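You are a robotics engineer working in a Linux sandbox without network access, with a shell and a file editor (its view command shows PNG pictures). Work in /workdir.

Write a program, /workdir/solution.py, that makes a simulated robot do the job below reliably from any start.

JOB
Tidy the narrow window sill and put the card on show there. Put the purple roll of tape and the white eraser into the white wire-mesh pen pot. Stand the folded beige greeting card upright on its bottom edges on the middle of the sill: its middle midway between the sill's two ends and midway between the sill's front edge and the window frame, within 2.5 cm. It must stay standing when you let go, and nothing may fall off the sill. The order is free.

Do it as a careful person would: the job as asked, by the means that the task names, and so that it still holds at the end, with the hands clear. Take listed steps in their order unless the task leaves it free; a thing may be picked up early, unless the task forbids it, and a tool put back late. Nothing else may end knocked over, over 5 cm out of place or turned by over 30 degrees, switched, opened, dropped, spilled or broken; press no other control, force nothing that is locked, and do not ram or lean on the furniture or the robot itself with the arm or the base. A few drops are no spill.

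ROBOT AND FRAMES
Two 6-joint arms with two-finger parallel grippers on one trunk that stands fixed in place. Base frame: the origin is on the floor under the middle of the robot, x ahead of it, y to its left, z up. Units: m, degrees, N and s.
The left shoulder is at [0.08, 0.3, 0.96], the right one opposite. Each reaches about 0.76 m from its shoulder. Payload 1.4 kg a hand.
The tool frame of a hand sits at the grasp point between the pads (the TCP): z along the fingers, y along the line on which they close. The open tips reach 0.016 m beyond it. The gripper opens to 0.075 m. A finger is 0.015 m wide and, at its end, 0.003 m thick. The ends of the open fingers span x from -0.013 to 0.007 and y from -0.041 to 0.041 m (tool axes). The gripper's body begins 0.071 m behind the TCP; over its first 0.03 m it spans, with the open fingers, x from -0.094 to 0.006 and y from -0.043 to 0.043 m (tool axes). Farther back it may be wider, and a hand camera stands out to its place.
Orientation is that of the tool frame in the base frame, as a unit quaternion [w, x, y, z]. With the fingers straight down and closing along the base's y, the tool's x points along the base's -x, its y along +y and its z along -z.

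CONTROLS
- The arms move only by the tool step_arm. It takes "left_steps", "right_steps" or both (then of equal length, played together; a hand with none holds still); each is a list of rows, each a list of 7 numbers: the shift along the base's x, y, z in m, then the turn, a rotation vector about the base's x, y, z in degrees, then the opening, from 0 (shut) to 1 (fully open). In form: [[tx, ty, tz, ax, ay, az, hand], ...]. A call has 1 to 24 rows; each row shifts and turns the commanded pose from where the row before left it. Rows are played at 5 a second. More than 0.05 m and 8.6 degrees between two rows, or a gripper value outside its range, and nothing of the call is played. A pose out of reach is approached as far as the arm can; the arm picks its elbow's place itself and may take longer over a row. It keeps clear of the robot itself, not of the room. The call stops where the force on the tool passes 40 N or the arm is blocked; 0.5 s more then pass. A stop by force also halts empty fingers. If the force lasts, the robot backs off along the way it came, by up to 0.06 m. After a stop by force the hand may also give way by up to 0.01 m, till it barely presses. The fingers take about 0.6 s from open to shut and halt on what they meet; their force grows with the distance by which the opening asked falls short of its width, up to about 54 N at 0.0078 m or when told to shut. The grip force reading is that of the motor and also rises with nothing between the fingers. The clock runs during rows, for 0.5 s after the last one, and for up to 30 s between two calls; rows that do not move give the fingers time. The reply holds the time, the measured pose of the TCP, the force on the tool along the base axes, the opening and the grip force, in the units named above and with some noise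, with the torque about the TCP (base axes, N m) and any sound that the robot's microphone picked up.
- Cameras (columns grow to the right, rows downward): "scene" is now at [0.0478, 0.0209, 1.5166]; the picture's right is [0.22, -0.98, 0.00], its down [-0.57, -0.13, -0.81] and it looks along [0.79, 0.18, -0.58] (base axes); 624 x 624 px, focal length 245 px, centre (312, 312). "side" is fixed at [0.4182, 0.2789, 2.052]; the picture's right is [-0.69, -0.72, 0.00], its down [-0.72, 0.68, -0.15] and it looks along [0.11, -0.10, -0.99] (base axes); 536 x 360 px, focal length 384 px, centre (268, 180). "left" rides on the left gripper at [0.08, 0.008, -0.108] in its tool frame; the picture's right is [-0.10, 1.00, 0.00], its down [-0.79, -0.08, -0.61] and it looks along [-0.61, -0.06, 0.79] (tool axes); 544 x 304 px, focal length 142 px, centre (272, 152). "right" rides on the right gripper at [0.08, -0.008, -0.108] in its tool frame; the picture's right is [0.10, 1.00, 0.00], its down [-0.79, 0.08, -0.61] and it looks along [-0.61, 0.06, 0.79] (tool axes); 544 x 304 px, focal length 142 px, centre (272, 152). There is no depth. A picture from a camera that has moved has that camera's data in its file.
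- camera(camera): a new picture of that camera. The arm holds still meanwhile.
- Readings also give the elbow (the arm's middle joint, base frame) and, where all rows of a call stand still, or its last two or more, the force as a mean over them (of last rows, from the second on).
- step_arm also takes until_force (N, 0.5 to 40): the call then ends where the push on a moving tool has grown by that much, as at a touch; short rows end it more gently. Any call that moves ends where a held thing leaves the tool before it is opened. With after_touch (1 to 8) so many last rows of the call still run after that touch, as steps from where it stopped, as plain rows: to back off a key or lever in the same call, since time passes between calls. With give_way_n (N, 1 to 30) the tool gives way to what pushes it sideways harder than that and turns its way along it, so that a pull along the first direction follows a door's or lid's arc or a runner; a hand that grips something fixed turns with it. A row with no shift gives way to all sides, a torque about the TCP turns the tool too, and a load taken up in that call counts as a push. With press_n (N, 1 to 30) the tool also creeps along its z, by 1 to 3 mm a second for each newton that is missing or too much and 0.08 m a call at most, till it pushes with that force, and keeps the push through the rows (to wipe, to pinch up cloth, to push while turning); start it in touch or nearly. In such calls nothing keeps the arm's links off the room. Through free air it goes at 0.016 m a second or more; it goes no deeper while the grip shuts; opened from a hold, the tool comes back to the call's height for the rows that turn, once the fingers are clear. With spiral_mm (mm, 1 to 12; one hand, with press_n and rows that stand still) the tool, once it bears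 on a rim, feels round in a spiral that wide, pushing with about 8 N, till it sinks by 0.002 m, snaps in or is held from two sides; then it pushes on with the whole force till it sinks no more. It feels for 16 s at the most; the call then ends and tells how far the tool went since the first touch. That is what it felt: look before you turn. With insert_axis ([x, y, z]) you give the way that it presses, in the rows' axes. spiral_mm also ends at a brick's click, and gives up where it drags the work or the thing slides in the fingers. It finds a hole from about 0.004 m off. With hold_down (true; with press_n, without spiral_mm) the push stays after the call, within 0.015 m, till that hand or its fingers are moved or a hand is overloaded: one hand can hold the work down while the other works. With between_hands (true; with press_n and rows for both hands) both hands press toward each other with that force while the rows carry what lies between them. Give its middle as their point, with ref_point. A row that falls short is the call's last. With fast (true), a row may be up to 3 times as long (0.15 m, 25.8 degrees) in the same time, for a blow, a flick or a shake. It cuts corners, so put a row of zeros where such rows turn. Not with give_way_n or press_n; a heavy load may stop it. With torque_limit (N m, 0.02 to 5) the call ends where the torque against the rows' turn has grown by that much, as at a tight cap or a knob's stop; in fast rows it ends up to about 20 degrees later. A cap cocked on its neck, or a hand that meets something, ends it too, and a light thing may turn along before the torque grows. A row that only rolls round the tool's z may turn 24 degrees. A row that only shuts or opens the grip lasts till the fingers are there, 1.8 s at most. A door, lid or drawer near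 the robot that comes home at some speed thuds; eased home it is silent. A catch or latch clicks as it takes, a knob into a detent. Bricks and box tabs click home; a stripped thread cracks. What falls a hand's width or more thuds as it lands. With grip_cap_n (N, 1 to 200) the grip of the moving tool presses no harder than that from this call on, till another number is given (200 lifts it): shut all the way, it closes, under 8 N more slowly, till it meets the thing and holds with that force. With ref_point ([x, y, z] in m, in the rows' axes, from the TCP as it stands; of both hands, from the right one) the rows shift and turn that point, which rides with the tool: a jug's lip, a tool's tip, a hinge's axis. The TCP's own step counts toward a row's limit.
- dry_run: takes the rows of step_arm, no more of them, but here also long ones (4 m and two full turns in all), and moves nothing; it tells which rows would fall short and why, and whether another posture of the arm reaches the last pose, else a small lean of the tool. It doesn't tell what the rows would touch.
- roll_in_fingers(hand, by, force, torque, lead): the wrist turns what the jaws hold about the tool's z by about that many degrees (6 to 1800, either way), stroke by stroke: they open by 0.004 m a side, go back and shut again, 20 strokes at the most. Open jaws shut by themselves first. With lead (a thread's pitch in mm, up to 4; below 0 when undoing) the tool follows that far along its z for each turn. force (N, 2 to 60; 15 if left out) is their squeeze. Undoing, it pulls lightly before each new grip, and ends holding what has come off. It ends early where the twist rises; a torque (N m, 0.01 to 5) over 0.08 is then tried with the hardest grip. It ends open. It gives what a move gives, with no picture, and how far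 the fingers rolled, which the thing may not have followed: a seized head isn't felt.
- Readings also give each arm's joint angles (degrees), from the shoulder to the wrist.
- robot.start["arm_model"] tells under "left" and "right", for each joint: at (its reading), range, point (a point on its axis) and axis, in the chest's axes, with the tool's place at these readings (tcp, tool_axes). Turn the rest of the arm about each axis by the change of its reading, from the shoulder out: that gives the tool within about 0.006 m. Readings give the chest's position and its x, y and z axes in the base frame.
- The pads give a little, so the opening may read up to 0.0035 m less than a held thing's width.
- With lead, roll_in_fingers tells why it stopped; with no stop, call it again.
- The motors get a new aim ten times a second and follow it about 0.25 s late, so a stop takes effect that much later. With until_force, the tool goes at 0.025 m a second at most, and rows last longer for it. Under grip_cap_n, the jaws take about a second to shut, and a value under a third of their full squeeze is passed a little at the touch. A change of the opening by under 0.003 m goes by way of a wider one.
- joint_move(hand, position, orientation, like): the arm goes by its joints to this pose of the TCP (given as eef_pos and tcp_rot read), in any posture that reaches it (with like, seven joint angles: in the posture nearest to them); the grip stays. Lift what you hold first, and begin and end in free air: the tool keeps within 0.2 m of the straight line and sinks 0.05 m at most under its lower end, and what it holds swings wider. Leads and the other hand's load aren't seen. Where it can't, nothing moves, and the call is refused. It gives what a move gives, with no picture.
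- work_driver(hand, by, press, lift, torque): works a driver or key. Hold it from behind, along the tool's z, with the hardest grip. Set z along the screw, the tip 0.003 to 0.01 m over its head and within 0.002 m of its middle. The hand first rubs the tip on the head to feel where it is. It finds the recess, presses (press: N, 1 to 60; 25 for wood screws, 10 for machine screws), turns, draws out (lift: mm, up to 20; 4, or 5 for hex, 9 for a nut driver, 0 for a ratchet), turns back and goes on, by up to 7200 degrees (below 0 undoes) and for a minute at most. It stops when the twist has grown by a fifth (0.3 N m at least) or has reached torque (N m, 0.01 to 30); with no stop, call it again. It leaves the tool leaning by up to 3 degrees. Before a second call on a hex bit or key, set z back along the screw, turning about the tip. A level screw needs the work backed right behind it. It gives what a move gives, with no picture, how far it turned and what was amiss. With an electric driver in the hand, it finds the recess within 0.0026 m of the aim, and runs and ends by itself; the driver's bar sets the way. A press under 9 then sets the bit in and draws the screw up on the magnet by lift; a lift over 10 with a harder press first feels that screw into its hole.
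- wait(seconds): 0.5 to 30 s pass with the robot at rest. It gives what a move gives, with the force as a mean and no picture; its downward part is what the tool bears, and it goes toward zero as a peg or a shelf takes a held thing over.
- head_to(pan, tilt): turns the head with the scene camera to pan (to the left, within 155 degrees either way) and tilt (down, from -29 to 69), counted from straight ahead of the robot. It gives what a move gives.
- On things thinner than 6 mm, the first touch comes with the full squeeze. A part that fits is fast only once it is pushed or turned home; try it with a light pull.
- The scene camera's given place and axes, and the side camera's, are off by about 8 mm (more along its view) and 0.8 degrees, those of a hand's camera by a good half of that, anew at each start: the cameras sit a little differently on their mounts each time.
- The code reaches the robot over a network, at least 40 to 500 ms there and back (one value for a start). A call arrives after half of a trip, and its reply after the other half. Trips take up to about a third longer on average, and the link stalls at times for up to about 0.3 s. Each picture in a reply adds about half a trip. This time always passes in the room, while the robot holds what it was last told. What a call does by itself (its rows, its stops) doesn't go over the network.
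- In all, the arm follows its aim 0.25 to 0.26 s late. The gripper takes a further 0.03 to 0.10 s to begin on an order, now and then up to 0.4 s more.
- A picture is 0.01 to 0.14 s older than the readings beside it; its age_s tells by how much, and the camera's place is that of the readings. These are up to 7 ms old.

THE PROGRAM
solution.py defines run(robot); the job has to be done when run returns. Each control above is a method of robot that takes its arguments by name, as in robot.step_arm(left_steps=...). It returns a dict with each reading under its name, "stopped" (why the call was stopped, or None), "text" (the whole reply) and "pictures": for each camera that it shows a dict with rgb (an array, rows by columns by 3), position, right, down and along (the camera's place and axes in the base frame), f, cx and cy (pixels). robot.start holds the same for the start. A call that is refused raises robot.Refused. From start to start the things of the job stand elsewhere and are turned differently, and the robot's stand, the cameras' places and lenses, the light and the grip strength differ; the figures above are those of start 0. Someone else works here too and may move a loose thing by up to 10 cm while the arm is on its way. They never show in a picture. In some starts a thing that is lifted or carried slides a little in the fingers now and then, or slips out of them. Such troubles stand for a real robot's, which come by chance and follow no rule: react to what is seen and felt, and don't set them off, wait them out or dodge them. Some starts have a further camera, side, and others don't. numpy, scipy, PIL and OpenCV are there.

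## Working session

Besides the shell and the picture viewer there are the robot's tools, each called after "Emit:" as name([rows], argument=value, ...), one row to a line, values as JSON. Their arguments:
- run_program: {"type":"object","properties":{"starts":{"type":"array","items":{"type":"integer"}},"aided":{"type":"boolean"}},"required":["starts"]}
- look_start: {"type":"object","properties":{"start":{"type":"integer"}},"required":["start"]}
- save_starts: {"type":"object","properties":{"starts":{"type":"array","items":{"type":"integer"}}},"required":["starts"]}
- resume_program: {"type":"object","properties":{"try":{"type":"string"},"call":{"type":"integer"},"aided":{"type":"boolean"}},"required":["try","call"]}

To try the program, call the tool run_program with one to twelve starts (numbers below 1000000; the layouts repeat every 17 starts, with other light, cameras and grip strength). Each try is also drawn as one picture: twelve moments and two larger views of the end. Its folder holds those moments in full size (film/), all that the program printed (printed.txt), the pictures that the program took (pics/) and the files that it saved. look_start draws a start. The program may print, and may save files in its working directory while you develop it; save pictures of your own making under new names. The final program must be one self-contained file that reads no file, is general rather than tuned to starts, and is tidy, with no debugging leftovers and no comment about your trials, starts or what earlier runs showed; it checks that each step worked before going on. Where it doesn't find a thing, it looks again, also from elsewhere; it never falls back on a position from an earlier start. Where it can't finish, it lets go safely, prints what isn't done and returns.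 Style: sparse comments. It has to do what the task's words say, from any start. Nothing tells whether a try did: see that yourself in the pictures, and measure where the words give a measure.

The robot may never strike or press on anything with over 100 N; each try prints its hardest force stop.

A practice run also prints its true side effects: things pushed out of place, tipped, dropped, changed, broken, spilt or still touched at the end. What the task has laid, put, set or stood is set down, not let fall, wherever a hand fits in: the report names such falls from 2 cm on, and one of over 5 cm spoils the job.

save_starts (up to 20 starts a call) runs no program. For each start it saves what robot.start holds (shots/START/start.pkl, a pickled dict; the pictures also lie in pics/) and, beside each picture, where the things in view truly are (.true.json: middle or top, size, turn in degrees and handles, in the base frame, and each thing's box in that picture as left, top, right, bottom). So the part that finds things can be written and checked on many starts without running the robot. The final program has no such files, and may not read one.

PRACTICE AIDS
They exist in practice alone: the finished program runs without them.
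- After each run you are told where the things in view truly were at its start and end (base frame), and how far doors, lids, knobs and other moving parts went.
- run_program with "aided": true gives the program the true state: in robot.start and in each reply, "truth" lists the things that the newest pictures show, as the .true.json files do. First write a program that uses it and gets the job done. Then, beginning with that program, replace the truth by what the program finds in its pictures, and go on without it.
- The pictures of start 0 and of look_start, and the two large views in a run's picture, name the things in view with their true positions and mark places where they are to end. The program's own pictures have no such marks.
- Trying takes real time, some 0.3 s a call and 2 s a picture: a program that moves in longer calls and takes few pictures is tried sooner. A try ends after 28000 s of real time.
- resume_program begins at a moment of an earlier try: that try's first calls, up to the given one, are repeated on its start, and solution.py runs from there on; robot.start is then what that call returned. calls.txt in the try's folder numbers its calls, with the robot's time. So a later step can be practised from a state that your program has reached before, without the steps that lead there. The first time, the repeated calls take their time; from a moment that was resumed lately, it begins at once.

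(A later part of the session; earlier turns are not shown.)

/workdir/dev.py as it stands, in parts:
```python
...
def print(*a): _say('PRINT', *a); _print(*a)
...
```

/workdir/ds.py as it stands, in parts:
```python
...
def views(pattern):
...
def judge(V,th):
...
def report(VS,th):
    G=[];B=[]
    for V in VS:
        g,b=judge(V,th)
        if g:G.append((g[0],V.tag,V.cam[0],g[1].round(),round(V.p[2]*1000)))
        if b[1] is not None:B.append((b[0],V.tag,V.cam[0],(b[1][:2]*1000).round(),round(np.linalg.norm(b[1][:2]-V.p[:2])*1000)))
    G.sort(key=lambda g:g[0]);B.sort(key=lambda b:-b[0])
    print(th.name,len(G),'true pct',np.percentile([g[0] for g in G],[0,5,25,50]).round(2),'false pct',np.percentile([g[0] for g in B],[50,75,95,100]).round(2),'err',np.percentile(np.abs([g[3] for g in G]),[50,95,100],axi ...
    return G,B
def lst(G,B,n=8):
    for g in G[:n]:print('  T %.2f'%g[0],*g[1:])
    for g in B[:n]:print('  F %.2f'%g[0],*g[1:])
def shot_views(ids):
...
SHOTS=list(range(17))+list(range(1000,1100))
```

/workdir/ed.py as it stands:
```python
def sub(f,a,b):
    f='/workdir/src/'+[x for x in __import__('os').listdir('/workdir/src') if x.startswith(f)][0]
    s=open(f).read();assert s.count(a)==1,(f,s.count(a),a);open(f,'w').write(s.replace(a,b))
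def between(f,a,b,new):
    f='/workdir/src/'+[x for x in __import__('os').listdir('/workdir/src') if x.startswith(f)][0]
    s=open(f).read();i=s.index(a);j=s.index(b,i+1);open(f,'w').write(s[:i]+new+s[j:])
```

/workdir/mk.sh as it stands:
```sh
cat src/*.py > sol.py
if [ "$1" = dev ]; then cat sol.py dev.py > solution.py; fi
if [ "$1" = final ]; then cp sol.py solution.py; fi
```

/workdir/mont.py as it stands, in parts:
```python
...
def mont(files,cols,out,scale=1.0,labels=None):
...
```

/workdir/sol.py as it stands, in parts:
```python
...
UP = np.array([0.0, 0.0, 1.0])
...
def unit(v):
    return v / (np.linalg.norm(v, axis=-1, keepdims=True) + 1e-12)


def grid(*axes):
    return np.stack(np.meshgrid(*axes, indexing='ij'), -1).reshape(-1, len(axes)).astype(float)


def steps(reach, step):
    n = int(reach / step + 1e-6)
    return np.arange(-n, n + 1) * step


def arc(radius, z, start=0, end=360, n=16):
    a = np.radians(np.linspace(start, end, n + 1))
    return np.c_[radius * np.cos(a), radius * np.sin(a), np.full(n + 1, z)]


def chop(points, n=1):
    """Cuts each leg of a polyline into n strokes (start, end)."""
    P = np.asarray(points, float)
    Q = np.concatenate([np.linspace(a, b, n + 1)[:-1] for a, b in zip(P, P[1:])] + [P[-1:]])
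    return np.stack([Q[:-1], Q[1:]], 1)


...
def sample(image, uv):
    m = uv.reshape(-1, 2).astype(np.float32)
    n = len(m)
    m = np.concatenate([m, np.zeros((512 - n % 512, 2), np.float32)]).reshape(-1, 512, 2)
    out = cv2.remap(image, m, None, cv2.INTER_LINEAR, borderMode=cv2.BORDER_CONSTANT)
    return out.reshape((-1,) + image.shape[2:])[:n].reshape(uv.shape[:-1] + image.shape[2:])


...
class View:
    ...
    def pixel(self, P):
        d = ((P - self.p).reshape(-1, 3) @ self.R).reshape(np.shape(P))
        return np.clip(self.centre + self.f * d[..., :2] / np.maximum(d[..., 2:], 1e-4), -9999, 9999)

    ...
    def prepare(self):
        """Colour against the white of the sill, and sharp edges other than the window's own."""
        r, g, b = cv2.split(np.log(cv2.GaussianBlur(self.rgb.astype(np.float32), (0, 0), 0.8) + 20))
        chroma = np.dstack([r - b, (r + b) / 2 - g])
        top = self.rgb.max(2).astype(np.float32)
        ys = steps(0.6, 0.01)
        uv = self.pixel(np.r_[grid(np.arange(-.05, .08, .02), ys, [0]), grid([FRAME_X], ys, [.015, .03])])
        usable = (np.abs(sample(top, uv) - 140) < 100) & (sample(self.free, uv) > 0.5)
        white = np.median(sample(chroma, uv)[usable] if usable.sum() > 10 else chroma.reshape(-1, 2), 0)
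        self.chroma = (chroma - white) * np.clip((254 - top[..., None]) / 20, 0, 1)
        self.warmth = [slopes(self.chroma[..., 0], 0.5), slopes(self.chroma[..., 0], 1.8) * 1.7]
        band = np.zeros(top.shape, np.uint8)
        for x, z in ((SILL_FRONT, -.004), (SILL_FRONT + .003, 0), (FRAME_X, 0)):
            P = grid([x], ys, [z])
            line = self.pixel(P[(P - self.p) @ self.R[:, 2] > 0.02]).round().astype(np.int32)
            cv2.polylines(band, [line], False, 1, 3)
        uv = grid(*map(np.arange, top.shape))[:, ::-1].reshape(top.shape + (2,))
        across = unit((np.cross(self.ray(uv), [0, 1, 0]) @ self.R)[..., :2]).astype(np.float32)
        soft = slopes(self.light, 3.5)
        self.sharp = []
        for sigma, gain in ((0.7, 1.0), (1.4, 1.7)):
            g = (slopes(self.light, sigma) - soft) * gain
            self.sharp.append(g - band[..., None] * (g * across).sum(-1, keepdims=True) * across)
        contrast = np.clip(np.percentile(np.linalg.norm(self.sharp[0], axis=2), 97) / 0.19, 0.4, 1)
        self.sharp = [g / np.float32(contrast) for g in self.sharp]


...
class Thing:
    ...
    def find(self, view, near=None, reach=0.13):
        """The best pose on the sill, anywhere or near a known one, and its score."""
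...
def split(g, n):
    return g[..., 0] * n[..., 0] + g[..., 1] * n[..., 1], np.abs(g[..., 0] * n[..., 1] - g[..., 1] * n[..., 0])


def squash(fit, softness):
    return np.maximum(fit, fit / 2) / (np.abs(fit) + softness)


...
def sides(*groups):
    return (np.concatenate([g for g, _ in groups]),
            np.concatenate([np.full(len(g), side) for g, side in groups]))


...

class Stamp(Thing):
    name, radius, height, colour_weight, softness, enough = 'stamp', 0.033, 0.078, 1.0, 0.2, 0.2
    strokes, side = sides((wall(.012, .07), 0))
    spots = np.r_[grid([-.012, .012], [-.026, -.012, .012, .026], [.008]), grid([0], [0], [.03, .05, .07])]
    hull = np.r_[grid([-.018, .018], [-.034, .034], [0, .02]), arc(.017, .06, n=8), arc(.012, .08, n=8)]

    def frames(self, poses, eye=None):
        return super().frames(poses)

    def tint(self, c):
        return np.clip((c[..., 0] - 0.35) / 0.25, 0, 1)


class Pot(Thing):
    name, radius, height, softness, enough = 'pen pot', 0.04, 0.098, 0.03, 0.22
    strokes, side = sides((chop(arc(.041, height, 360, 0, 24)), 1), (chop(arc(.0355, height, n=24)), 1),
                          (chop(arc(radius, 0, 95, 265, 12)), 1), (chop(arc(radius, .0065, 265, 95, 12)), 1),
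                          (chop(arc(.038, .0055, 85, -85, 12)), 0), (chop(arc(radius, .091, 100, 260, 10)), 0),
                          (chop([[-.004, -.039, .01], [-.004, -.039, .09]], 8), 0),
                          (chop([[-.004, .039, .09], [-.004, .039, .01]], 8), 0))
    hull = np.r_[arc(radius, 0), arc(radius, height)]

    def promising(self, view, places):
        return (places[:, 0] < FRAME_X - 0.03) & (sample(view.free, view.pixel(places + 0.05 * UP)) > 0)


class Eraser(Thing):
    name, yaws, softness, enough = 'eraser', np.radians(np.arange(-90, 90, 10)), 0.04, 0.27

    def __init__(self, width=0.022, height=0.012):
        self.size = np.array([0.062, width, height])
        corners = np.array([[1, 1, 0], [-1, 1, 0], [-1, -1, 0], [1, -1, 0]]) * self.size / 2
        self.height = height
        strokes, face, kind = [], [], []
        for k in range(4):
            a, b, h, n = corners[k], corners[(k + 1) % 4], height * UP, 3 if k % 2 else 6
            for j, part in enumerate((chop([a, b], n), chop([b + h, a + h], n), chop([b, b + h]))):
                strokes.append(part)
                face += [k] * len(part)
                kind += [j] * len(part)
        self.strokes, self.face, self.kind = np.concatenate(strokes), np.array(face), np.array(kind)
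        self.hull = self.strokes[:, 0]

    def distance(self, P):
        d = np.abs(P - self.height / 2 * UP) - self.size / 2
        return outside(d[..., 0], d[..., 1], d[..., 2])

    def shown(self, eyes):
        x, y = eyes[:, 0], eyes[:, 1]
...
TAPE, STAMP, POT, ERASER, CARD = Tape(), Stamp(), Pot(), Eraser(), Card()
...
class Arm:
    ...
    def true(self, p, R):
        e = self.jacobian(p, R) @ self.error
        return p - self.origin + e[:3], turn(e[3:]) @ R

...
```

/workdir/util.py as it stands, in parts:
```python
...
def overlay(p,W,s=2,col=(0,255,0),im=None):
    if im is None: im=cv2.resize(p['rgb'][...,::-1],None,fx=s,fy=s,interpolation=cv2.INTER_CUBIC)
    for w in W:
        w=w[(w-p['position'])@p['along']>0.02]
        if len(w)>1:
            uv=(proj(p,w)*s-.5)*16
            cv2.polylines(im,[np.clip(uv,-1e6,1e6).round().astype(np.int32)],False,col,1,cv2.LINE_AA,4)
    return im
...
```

View /workdir/v/a.png

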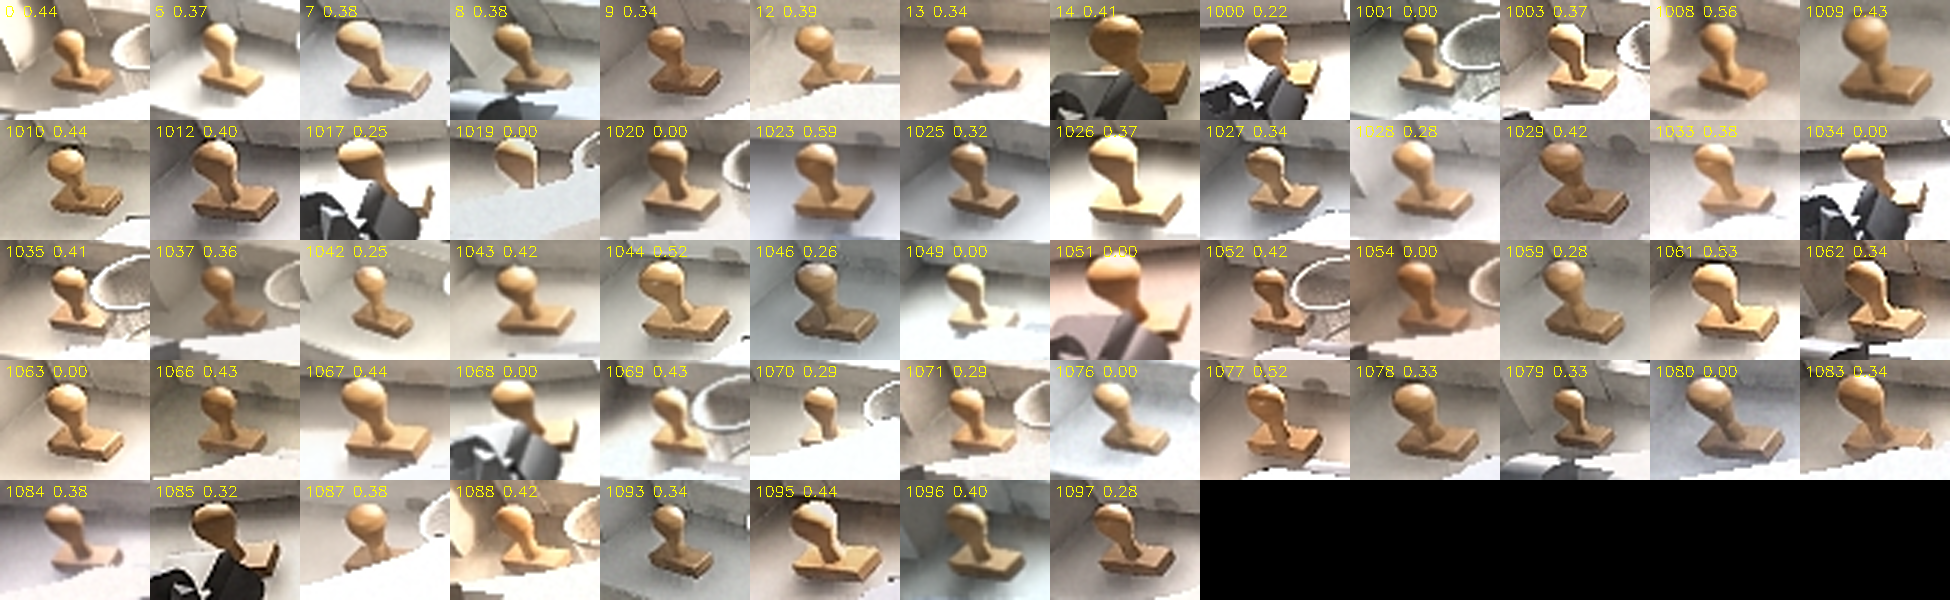

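```bash
cd /workdir && cat > t7.py <<'E'
from ds import *
ims=[];lab=[]
prof=np.array([[.007,.014],[.006,.025],[.0075,.038],[.012,.05],[.0145,.061],[.012,.071],[.006,.077],[0,.078]])
for V in views('00[678]_start[13]*'):
    if V.cam!='scene' and STAMP in V.all and np.linalg.norm(V.all[STAMP][:2]-V.p[:2])<.2 and len(ims)<16 and sample(V.free,V.pixel(np.r_[V.all[STAMP][:2],.05]))>0:
        x=np.r_[V.all[STAMP][:2],0];c=V.pixel(x+[0,0,.04]).round().astype(int)
        if min(c)<60 or c[0]>480 or (lab and lab[-1].split(':')[0]==V.tag.split(':')[0] and len(lab)>1 and lab[-2].split(':')[0]==V.tag.split(':')[0]): continue
        side=unit(np.cross(UP,x-V.p));W=[x+s*np.outer(prof[:,0],side)+np.outer(prof[:,1],UP) for s in(1,-1)]
        B=np.array([[1,1],[1,-1],[-1,-1],[-1,1],[1,1]])*[.0155,.031]
        W+=[x+np.c_[B,np.full(5,z)] for z in (0,.014)]
        p=dict(rgb=V.rgb,position=V.p,right=V.R[:,0],down=V.R[:,1],along=V.R[:,2],f=V.f,cx=V.centre[0]+.5,cy=V.centre[1]+.5)
        im=overlay(p,W,3);ims.append(im[(c[1]-60)*3:(c[1]+60)*3,(c[0]-60)*3:(c[0]+60)*3]);lab.append(V.tag)
mont(ims,5,'v/a.png',1,lab)
E
python t7.py
```

```text
(no output)
```

View /workdir/v/a.png

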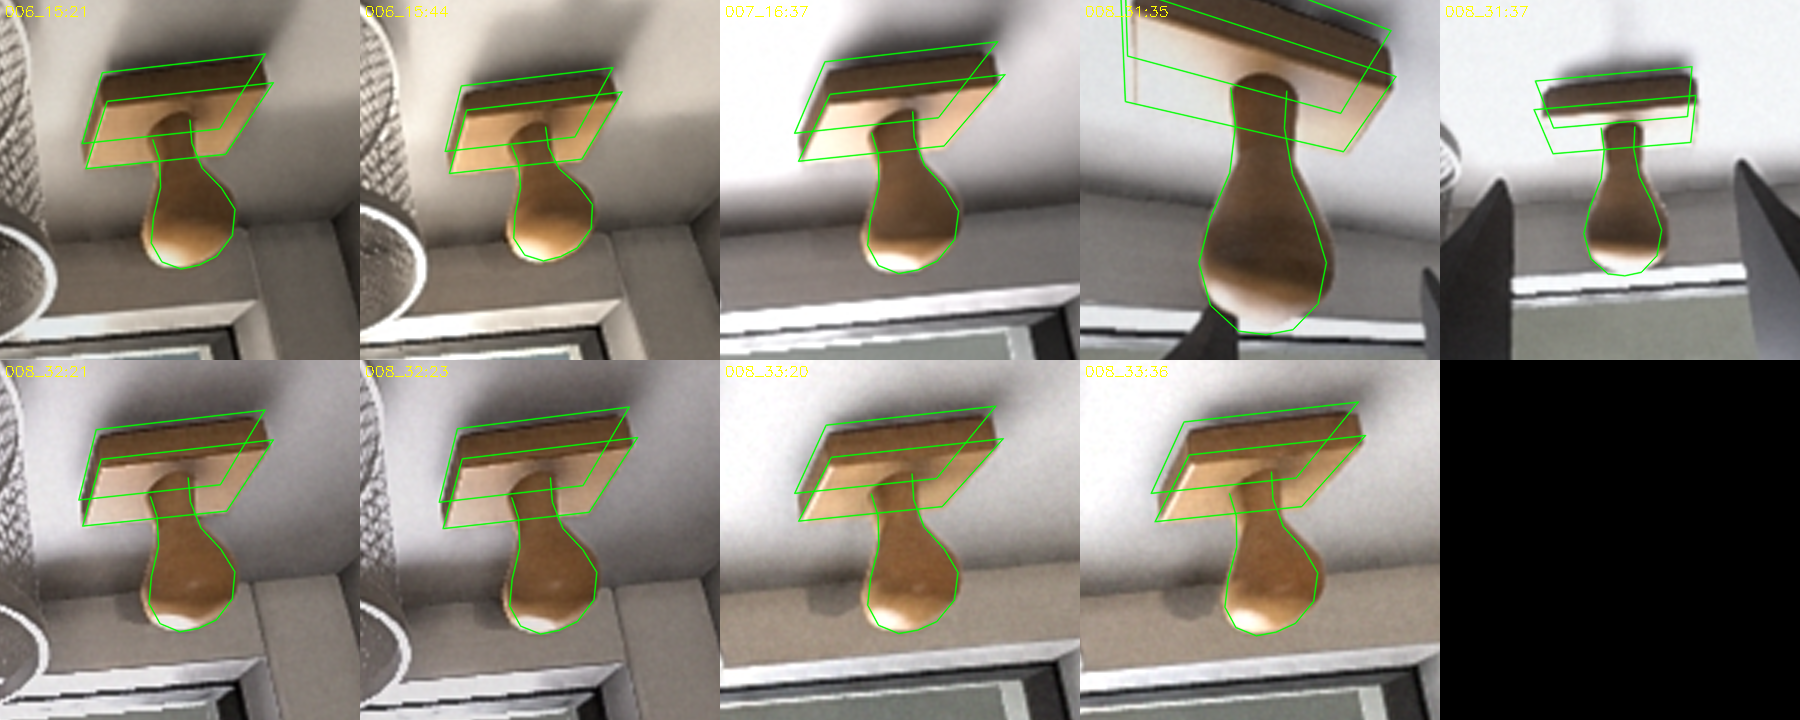

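```bash
cd /workdir && cat > e.py <<'E'
from ed import *
between('c',"class Stamp(","class Pot(",'''class Stamp(Thing):
    """Known by its wooden handle."""
    name, radius, height, colour_weight, enough = 'stamp', 0.033, 0.078, 0.5, 0.6
    flank = np.array([[0, .007, .02], [0, .007, .034], [0, .0095, .044], [0, .013, .053]])
    knob = arc(.0152, 0, 0, 180, 6)[:, :2] @ [[0, 1, 0], [.64, 0, .77]] + .0625 * UP
    strokes, side = sides((chop(np.r_[flank, knob, flank[::-1] * [1, -1, 1]]), 1))
    spots = np.r_[grid([-.013], [-.012, .012], [.009]), grid([0], [0], [.025, .035, .045]), grid([0], [-.006, .006], [.054, .062])]
    hull = np.r_[arc(.036, 0, n=8), arc(.036, .018, n=8), arc(.017, .06, n=8), arc(.012, .08, n=8)]

    def tint(self, c):
        return np.clip(c[..., 0] / 0.3, 0, 1)

    def fit(self, view, uv, n, side, coarse):
        across, along = split(sample(view.warmth[coarse], uv), n)
        return squash(-across - 0.5 * along, 0.03)


''')
sub('b',"""        self.chroma = (chroma - white) * np.clip((254 - top[..., None]) / 20, 0, 1)
""","""        clipped = np.clip((top[..., None] - 234) / 20, 0, 1)
        self.chroma = (1 - clipped) * (chroma - white) + clipped * (chroma - white.clip(0)).clip(0) * [1, 0]
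        self.chroma = self.chroma.astype(np.float32)
""")
sub('c',"""np.radians(np.arange(-90, 90, 10)), 0.04, 0.27
""","""np.radians(np.arange(-90, 90, 10)), 0.04, 0.27
    colour_weight = 0.6
""")
sub('c',"""        self.hull = self.strokes[:, 0]

""","""        self.hull = self.strokes[:, 0]
        self.spots = grid(steps(.024, .012), [-width / 4, width / 4], [height])

    def tint(self, c):
        return -np.clip((c[..., 0] - 0.1) / 0.2, 0, 1)

""")
E
python e.py && sh mk.sh && cat > t8.py <<'E'
from ds import *
import itertools
which=sys.argv[1]
def VS(): 
    return shot_views(SHOTS) if which=='s' else views(which)
ths=[{t.name[0]:t for t in (TAPE,STAMP,POT,ERASER,CARD)}[c] for c in sys.argv[2]]
G={t:[] for t in ths};B={t:[] for t in ths};C={t:[] for t in ths}
for V in VS():
    for th in ths:
        g,b=judge(V,th)
        if g:G[th].append((g[0],V.tag,V.cam[0],g[1].round(),round(V.p[2]*1000)))
        if b[1] is not None:B[th].append((b[0],V.tag,V.cam[0],(b[1][:2]*1000).round(),round(np.linalg.norm(b[1][:2]-V.p[:2])*1000)))
        for o in {ERASER:[STAMP],STAMP:[CARD],CARD:[STAMP]}.get(th,[]):
            if o in V.true:
                y,s=th.find(V,V.true[o],.05) if th is not CARD else th.find(V,V.true[o],.03)
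                if y is not None: C[th].append((s,V.tag,V.cam[0],o.name))
for th in ths:
    g,b,c=sorted(G[th],key=lambda g:g[0]),sorted(B[th],key=lambda g:-g[0]),sorted(C[th],key=lambda g:-g[0])
    print(th.name,len(g),'true pct',np.percentile([x[0] for x in g],[0,5,25,50]).round(2),'false pct',np.percentile([x[0] for x in b] or [0],[50,75,95,100]).round(2),'err',np.percentile(np.abs([x[3] for x in g]),[50,95,100],axis=0).T.tolist())
    lst(g,b,5);print('  C',[(round(x[0],2),)+x[1:3] for x in c[:6]])
E
(python t8.py s sec > o1.txt 2>&1 &  python t8.py '00[78]*' se > o2.txt 2>&1; wait); cat o1.txt o2.txt
```

```text
Still running in the background as job /tmp/bash_jobs.1000/32807e99b29d (pid 5429).
```

```bash
cd /workdir && cat o1.txt o2.txt | sed 's/np.float64//g'
```

```text
stamp 41 true pct [0.09 0.15 0.33 0.38] false pct [0.12 0.18 0.45 0.5 ] err [[14.0, 21.0, 23.0], [6.0, 12.0, 12.0], [0.0, 0.0, 0.0]]
  T 0.09 1034 s [ 1. -4.  0.] 550
  T 0.10 1068 s [ 4. -3.  0.] 553
  T 0.15 1017 s [ 4. -3.  0.] 527
  T 0.19 1000 s [ 4. -1.  0.] 573
  T 0.21 14 s [-3.  7.  0.] 555
  F 0.50 1081 s [-42. 569.] 774
  F 0.49 1011 s [ 16. 586.] 880
  F 0.48 1045 s [ 14. 586.] 882
  F 0.46 1030 s [-38. 576.] 781
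  F 0.43 10 s [ 19. 595.] 829
  C [((0.52), '1027', 's'), ((0.44), '1038', 's'), ((0.42), '1004', 's'), ((0.42), '7', 's'), ((0.4), '1023', 's'), ((0.4), '1024', 's')]
eraser 106 true pct [0.04 0.18 0.4  0.59] false pct [0.45 0.48 0.53 0.56] err [[1.0, 3.0, 23.0], [1.0, 2.0, 8.0], [1.0, 5.0, 6.0]]
  T 0.04 1069 s [-4.  1. -1.] 559
  T 0.08 1035 s [3. 2. 0.] 574
  T 0.10 1018 s [3. 1. 0.] 540
  T 0.13 1052 s [ 2.  1. -2.] 569
  T 0.15 1086 s [ 3.  2. -1.] 540
  F 0.56 1043 s [ -48. -338.] 562
  F 0.55 1099 s [   5. -396.] 665
  F 0.54 1062 s [-54. 633.] 866
  F 0.54 1021 s [ -48. -392.] 576
  F 0.54 1020 s [  -2. -392.] 669
  C [((0.51), '1068', 's'), ((0.49), '14', 's'), ((0.49), '1051', 's'), ((0.48), '1017', 's'), ((0.48), '1000', 's'), ((0.47), '1092', 's')]
card 110 true pct [0.85 0.97 1.05 1.11] false pct [0.52 0.56 0.61 0.64] err [[1.0, 4.0, 6.0], [1.0, 2.0, 3.0], [0.0, 1.0, 2.0]]
  T 0.85 1049 s [ 1. -0.  0.] 551
  T 0.93 1064 s [-4.  1. -0.] 542
  T 0.95 1095 s [ 0. -1. -1.] 564
  T 0.96 1003 s [ 1. -3. -0.] 571
  T 0.96 1069 s [-0.  1. -0.] 559
  F 0.64 1016 s [ 39. 452.] 738
  F 0.62 1077 s [ 37. 375.] 649
  F 0.61 1090 s [ 37. 400.] 715
  F 0.61 1015 s [ 32. 379.] 660
  F 0.61 1081 s [ -8. 610.] 828
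  C [((0.47), '14', 's'), ((0.43), '1062', 's'), ((0.43), '1085', 's'), ((0.39), '1088', 's'), ((0.39), '1000', 's'), ((0.38), '0', 's')]
stamp 129 true pct [0.24 0.31 0.36 0.39] false pct [0.13 0.17 0.23 0.35] err [[4.0, 17.0, 21.0], [6.0, 11.0, 16.0], [0.0, 0.0, 0.0]]
  T 0.24 008_21:4 s [ 10. -10.   0.] 555
  T 0.25 008_31:4 s [11. -9.  0.] 565
  T 0.25 007_4:64 s [  2. -10.   0.] 562
  T 0.28 008_21:67 s [14. -8.  0.] 555
  T 0.30 007_4:40 l [ 3. -7.  0.] 195
  F 0.35 008_31:55 l [-54. 126.] 48
  F 0.28 008_33:11 l [  36. -114.] 233
  F 0.26 007_23:45 l [ 53. -96.] 209
  F 0.26 008_32:32 l [-54. 347.] 17
  F 0.25 008_32:13 l [ 31. -40.] 227
  C [((0.47), '007_18:4', 's'), ((0.45), '008_33:4', 's'), ((0.44), '007_7:4', 's'), ((0.43), '007_13:50', 'l'), ((0.42), '008_28:7', 'l'), ((0.41), '008_33:11', 'l')]
eraser 170 true pct [0.19 0.39 0.5  0.58] false pct [0.14 0.19 0.28 0.39] err [[1.0, 2.0, 5.0], [1.0, 4.0, 5.0], [1.0, 3.0, 7.0]]
  T 0.19 008_32:4 s [ 2. -0. -2.] 564
  T 0.22 008_32:32 l [-0.  4.  1.] 76
  T 0.25 008_28:4 s [2. 3. 4.] 568
  T 0.26 008_32:7 l [-0.  1.  1.] 195
  T 0.29 007_18:12 l [-0. -0. -2.] 49
  F 0.39 007_10:69 s [-52. 629.] 829
  F 0.39 007_10:4 s [-52. 633.] 832
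  F 0.32 008_29:4 s [ -55. -628.] 775
  F 0.32 007_23:4 s [-53. 622.] 771
  F 0.32 007_23:66 s [-53. 622.] 771
  C [((0.49), '008_31:4', 's'), ((0.48), '008_32:67', 's'), ((0.46), '008_31:103', 's'), ((0.46), '008_31:149', 's'), ((0.45), '008_31:127', 's'), ((0.42), '007_17:63', 's')]
```

```bash
cd /workdir && python - <<'E'
from ed import *
sub('c',"np.r_[flank, knob, flank[::-1] * [1, -1, 1]]), 1))","np.r_[flank, knob, flank[::-1] * [1, -1, 1]][::-1]), 1))")
E
sh mk.sh; (python t8.py s s > o1.txt 2>&1 &  python t8.py '008*' s > o2.txt 2>&1; wait); cat o1.txt o2.txt| sed 's/np.float64//g'
cat > t9.py <<'E'
from ds import *
ims=[];lab=[]
for V in shot_views([1069,1035,1018,1052,1086,1001,1049,1003]):
    c=V.pixel(np.r_[V.true[ERASER][:2],.006]).round().astype(int)
    ims.append(cv2.resize(V.rgb[c[1]-30:c[1]+30,c[0]-40:c[0]+40,::-1],None,fx=4,fy=4,interpolation=cv2.INTER_CUBIC));lab.append(V.tag)
mont(ims,4,'v/a.png',1,lab)
E
python t9.py
```

```text
stamp 41 true pct [0.85 0.89 0.98 1.01] false pct [0.25 0.31 1.03 1.12] err [[3.0, 7.0, 8.0], [3.0, 6.0, 8.0], [0.0, 0.0, 0.0]]
  T 0.85 1063 s [-3. -1.  0.] 559
  T 0.86 1051 s [-3. -5.  0.] 566
  T 0.89 1095 s [-8. -6.  0.] 564
  T 0.91 1043 s [-2. -1.  0.] 567
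  T 0.92 1017 s [-6. -6.  0.] 527
  F 1.12 1013 s [  4. 601.] 834
  F 1.11 1047 s [  2. 598.] 821
  F 1.07 1030 s [ -4. 595.] 815
  F 1.04 1081 s [  5. 598.] 824
  F 1.02 10 s [ -5. 594.] 814
  C [((0.63), '7', 's'), ((0.61), '1076', 's'), ((0.6), '1048', 's'), ((0.59), '9', 's'), ((0.58), '14', 's'), ((0.57), '1014', 's')]
stamp 75 true pct [0.85 0.89 1.   1.04] false pct [0.19 0.24 0.33 0.47] err [[1.0, 5.0, 7.0], [1.0, 3.299999999999997, 4.0], [0.0, 0.0, 0.0]]
  T 0.85 008_29:48 l [1. 3. 0.] 179
  T 0.87 008_29:42 l [-1.  0.  0.] 173
  T 0.88 008_29:29 l [0. 2. 0.] 178
  T 0.89 008_29:40 l [-1.  0.  0.] 172
  T 0.89 008_20:71 s [-2. -0.  0.] 561
  F 0.47 008_31:55 l [-58. 130.] 46
  F 0.42 008_33:4 s [   9. -698.] 820
  F 0.41 008_33:65 s [  11. -699.] 822
  F 0.38 008_31:80 r [  53. -426.] 307
  F 0.34 008_33:48 l [  35. -131.] 210
  C [((0.74), '008_33:4', 's'), ((0.68), '008_25:4', 's'), ((0.67), '008_28:4', 's'), ((0.63), '008_33:65', 's'), ((0.62), '008_25:73', 's'), ((0.6), '008_32:4', 's')]
```

View /workdir/v/a.png

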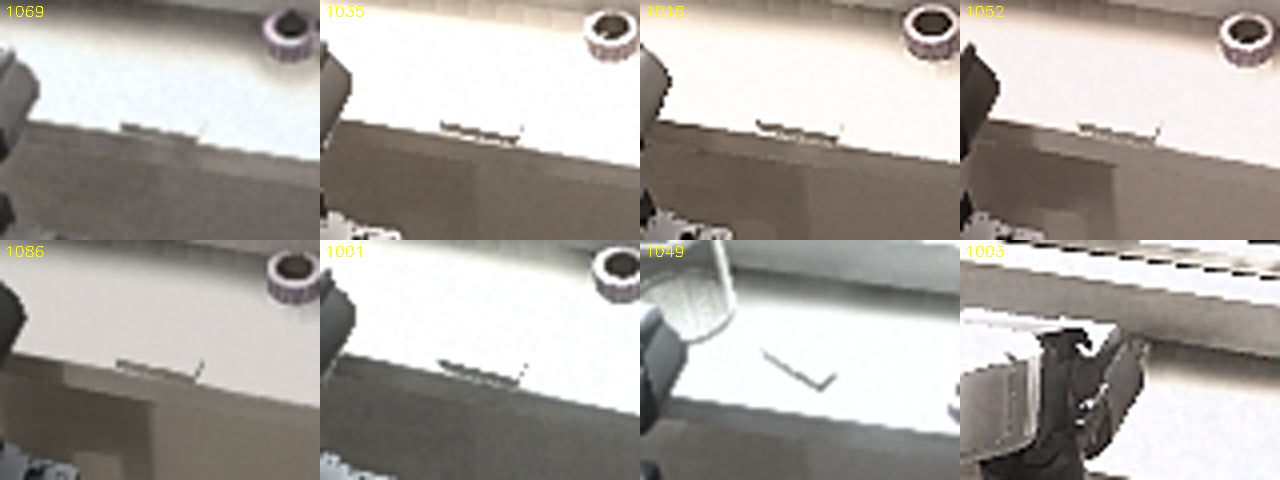

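```bash
cd /workdir && grep "eraser\|PRINT" runs/008_start32/trace.txt | cut -c1-150; grep "eraser\|PRINT" runs/006_start15/trace.txt | cut -c1-150; python show.py -2 008_start32:7,13,30,32
```

```text
[4 6]   find eraser (-52 -630)(-90) 0.27  err(-4 -851)(4)
[7 16]   find eraser (23 206)(-96) 0.13 LOW err(70 -15)(-2)
[10 22]   find eraser (41 167)(68) 0.12 LOW err(88 -54)(-18)
[13 27]   find eraser (43 -60)(-60) 0.18 LOW err(90 -281)(34)
[21 46]   find eraser (-47 222)(87) 0.39  err(0 1)(1)
[28 57] grasp eraser (-48 226 16)(-75 35)(62) room 15
[30 64]   find eraser (-46 223)(89) 0.39  err(1 2)(3)
[30 64] grasp eraser (-47 227 15)(-79 45)(62) room 14
[32 68]   find eraser (-46 225)(-89) 0.26 LOW err(1 4)(5)
[32 68] grasp eraser (-47 227 15)(-79 45)(62) room 14
[35 76] TRUE eraser (-47 221 6) -> (-44 215 6) yaw -79.0 {'tilt': 0, 'foot_top_z': [0.95, 0.962]}
[46 100] TRUE eraser (-44 215 6) -> (-19 438 30) yaw -3.0 {'tilt': 0, 'foot_top_z': [0.974, 0.986]}
[48 102]   find eraser (59 620)(-90) 0.15 LOW err(78 182)(-87)
[67 144] PRINT not done: []
[4 4]   find eraser (-54 -624)(-90) 0.27 LOW err(-7 -844)(4)
[27 41]   find eraser (-48 220)(-90) 0.33  err(-0 -1)(4)
[27 41] grasp eraser (-48 224 16)(-78 35)(52) room 17
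[30 47]   find eraser (-46 221)(89) 0.41  err(2 -0)(3)
[30 47] grasp eraser (-46 225 16)(-79 40)(52) room 15
[33 50]   find eraser (-42 223)(-85) 0.31 LOW err(5 2)(9)
[33 50] grasp eraser (-46 225 16)(-79 40)(52) room 15
[69 105] PRINT not done: []
```

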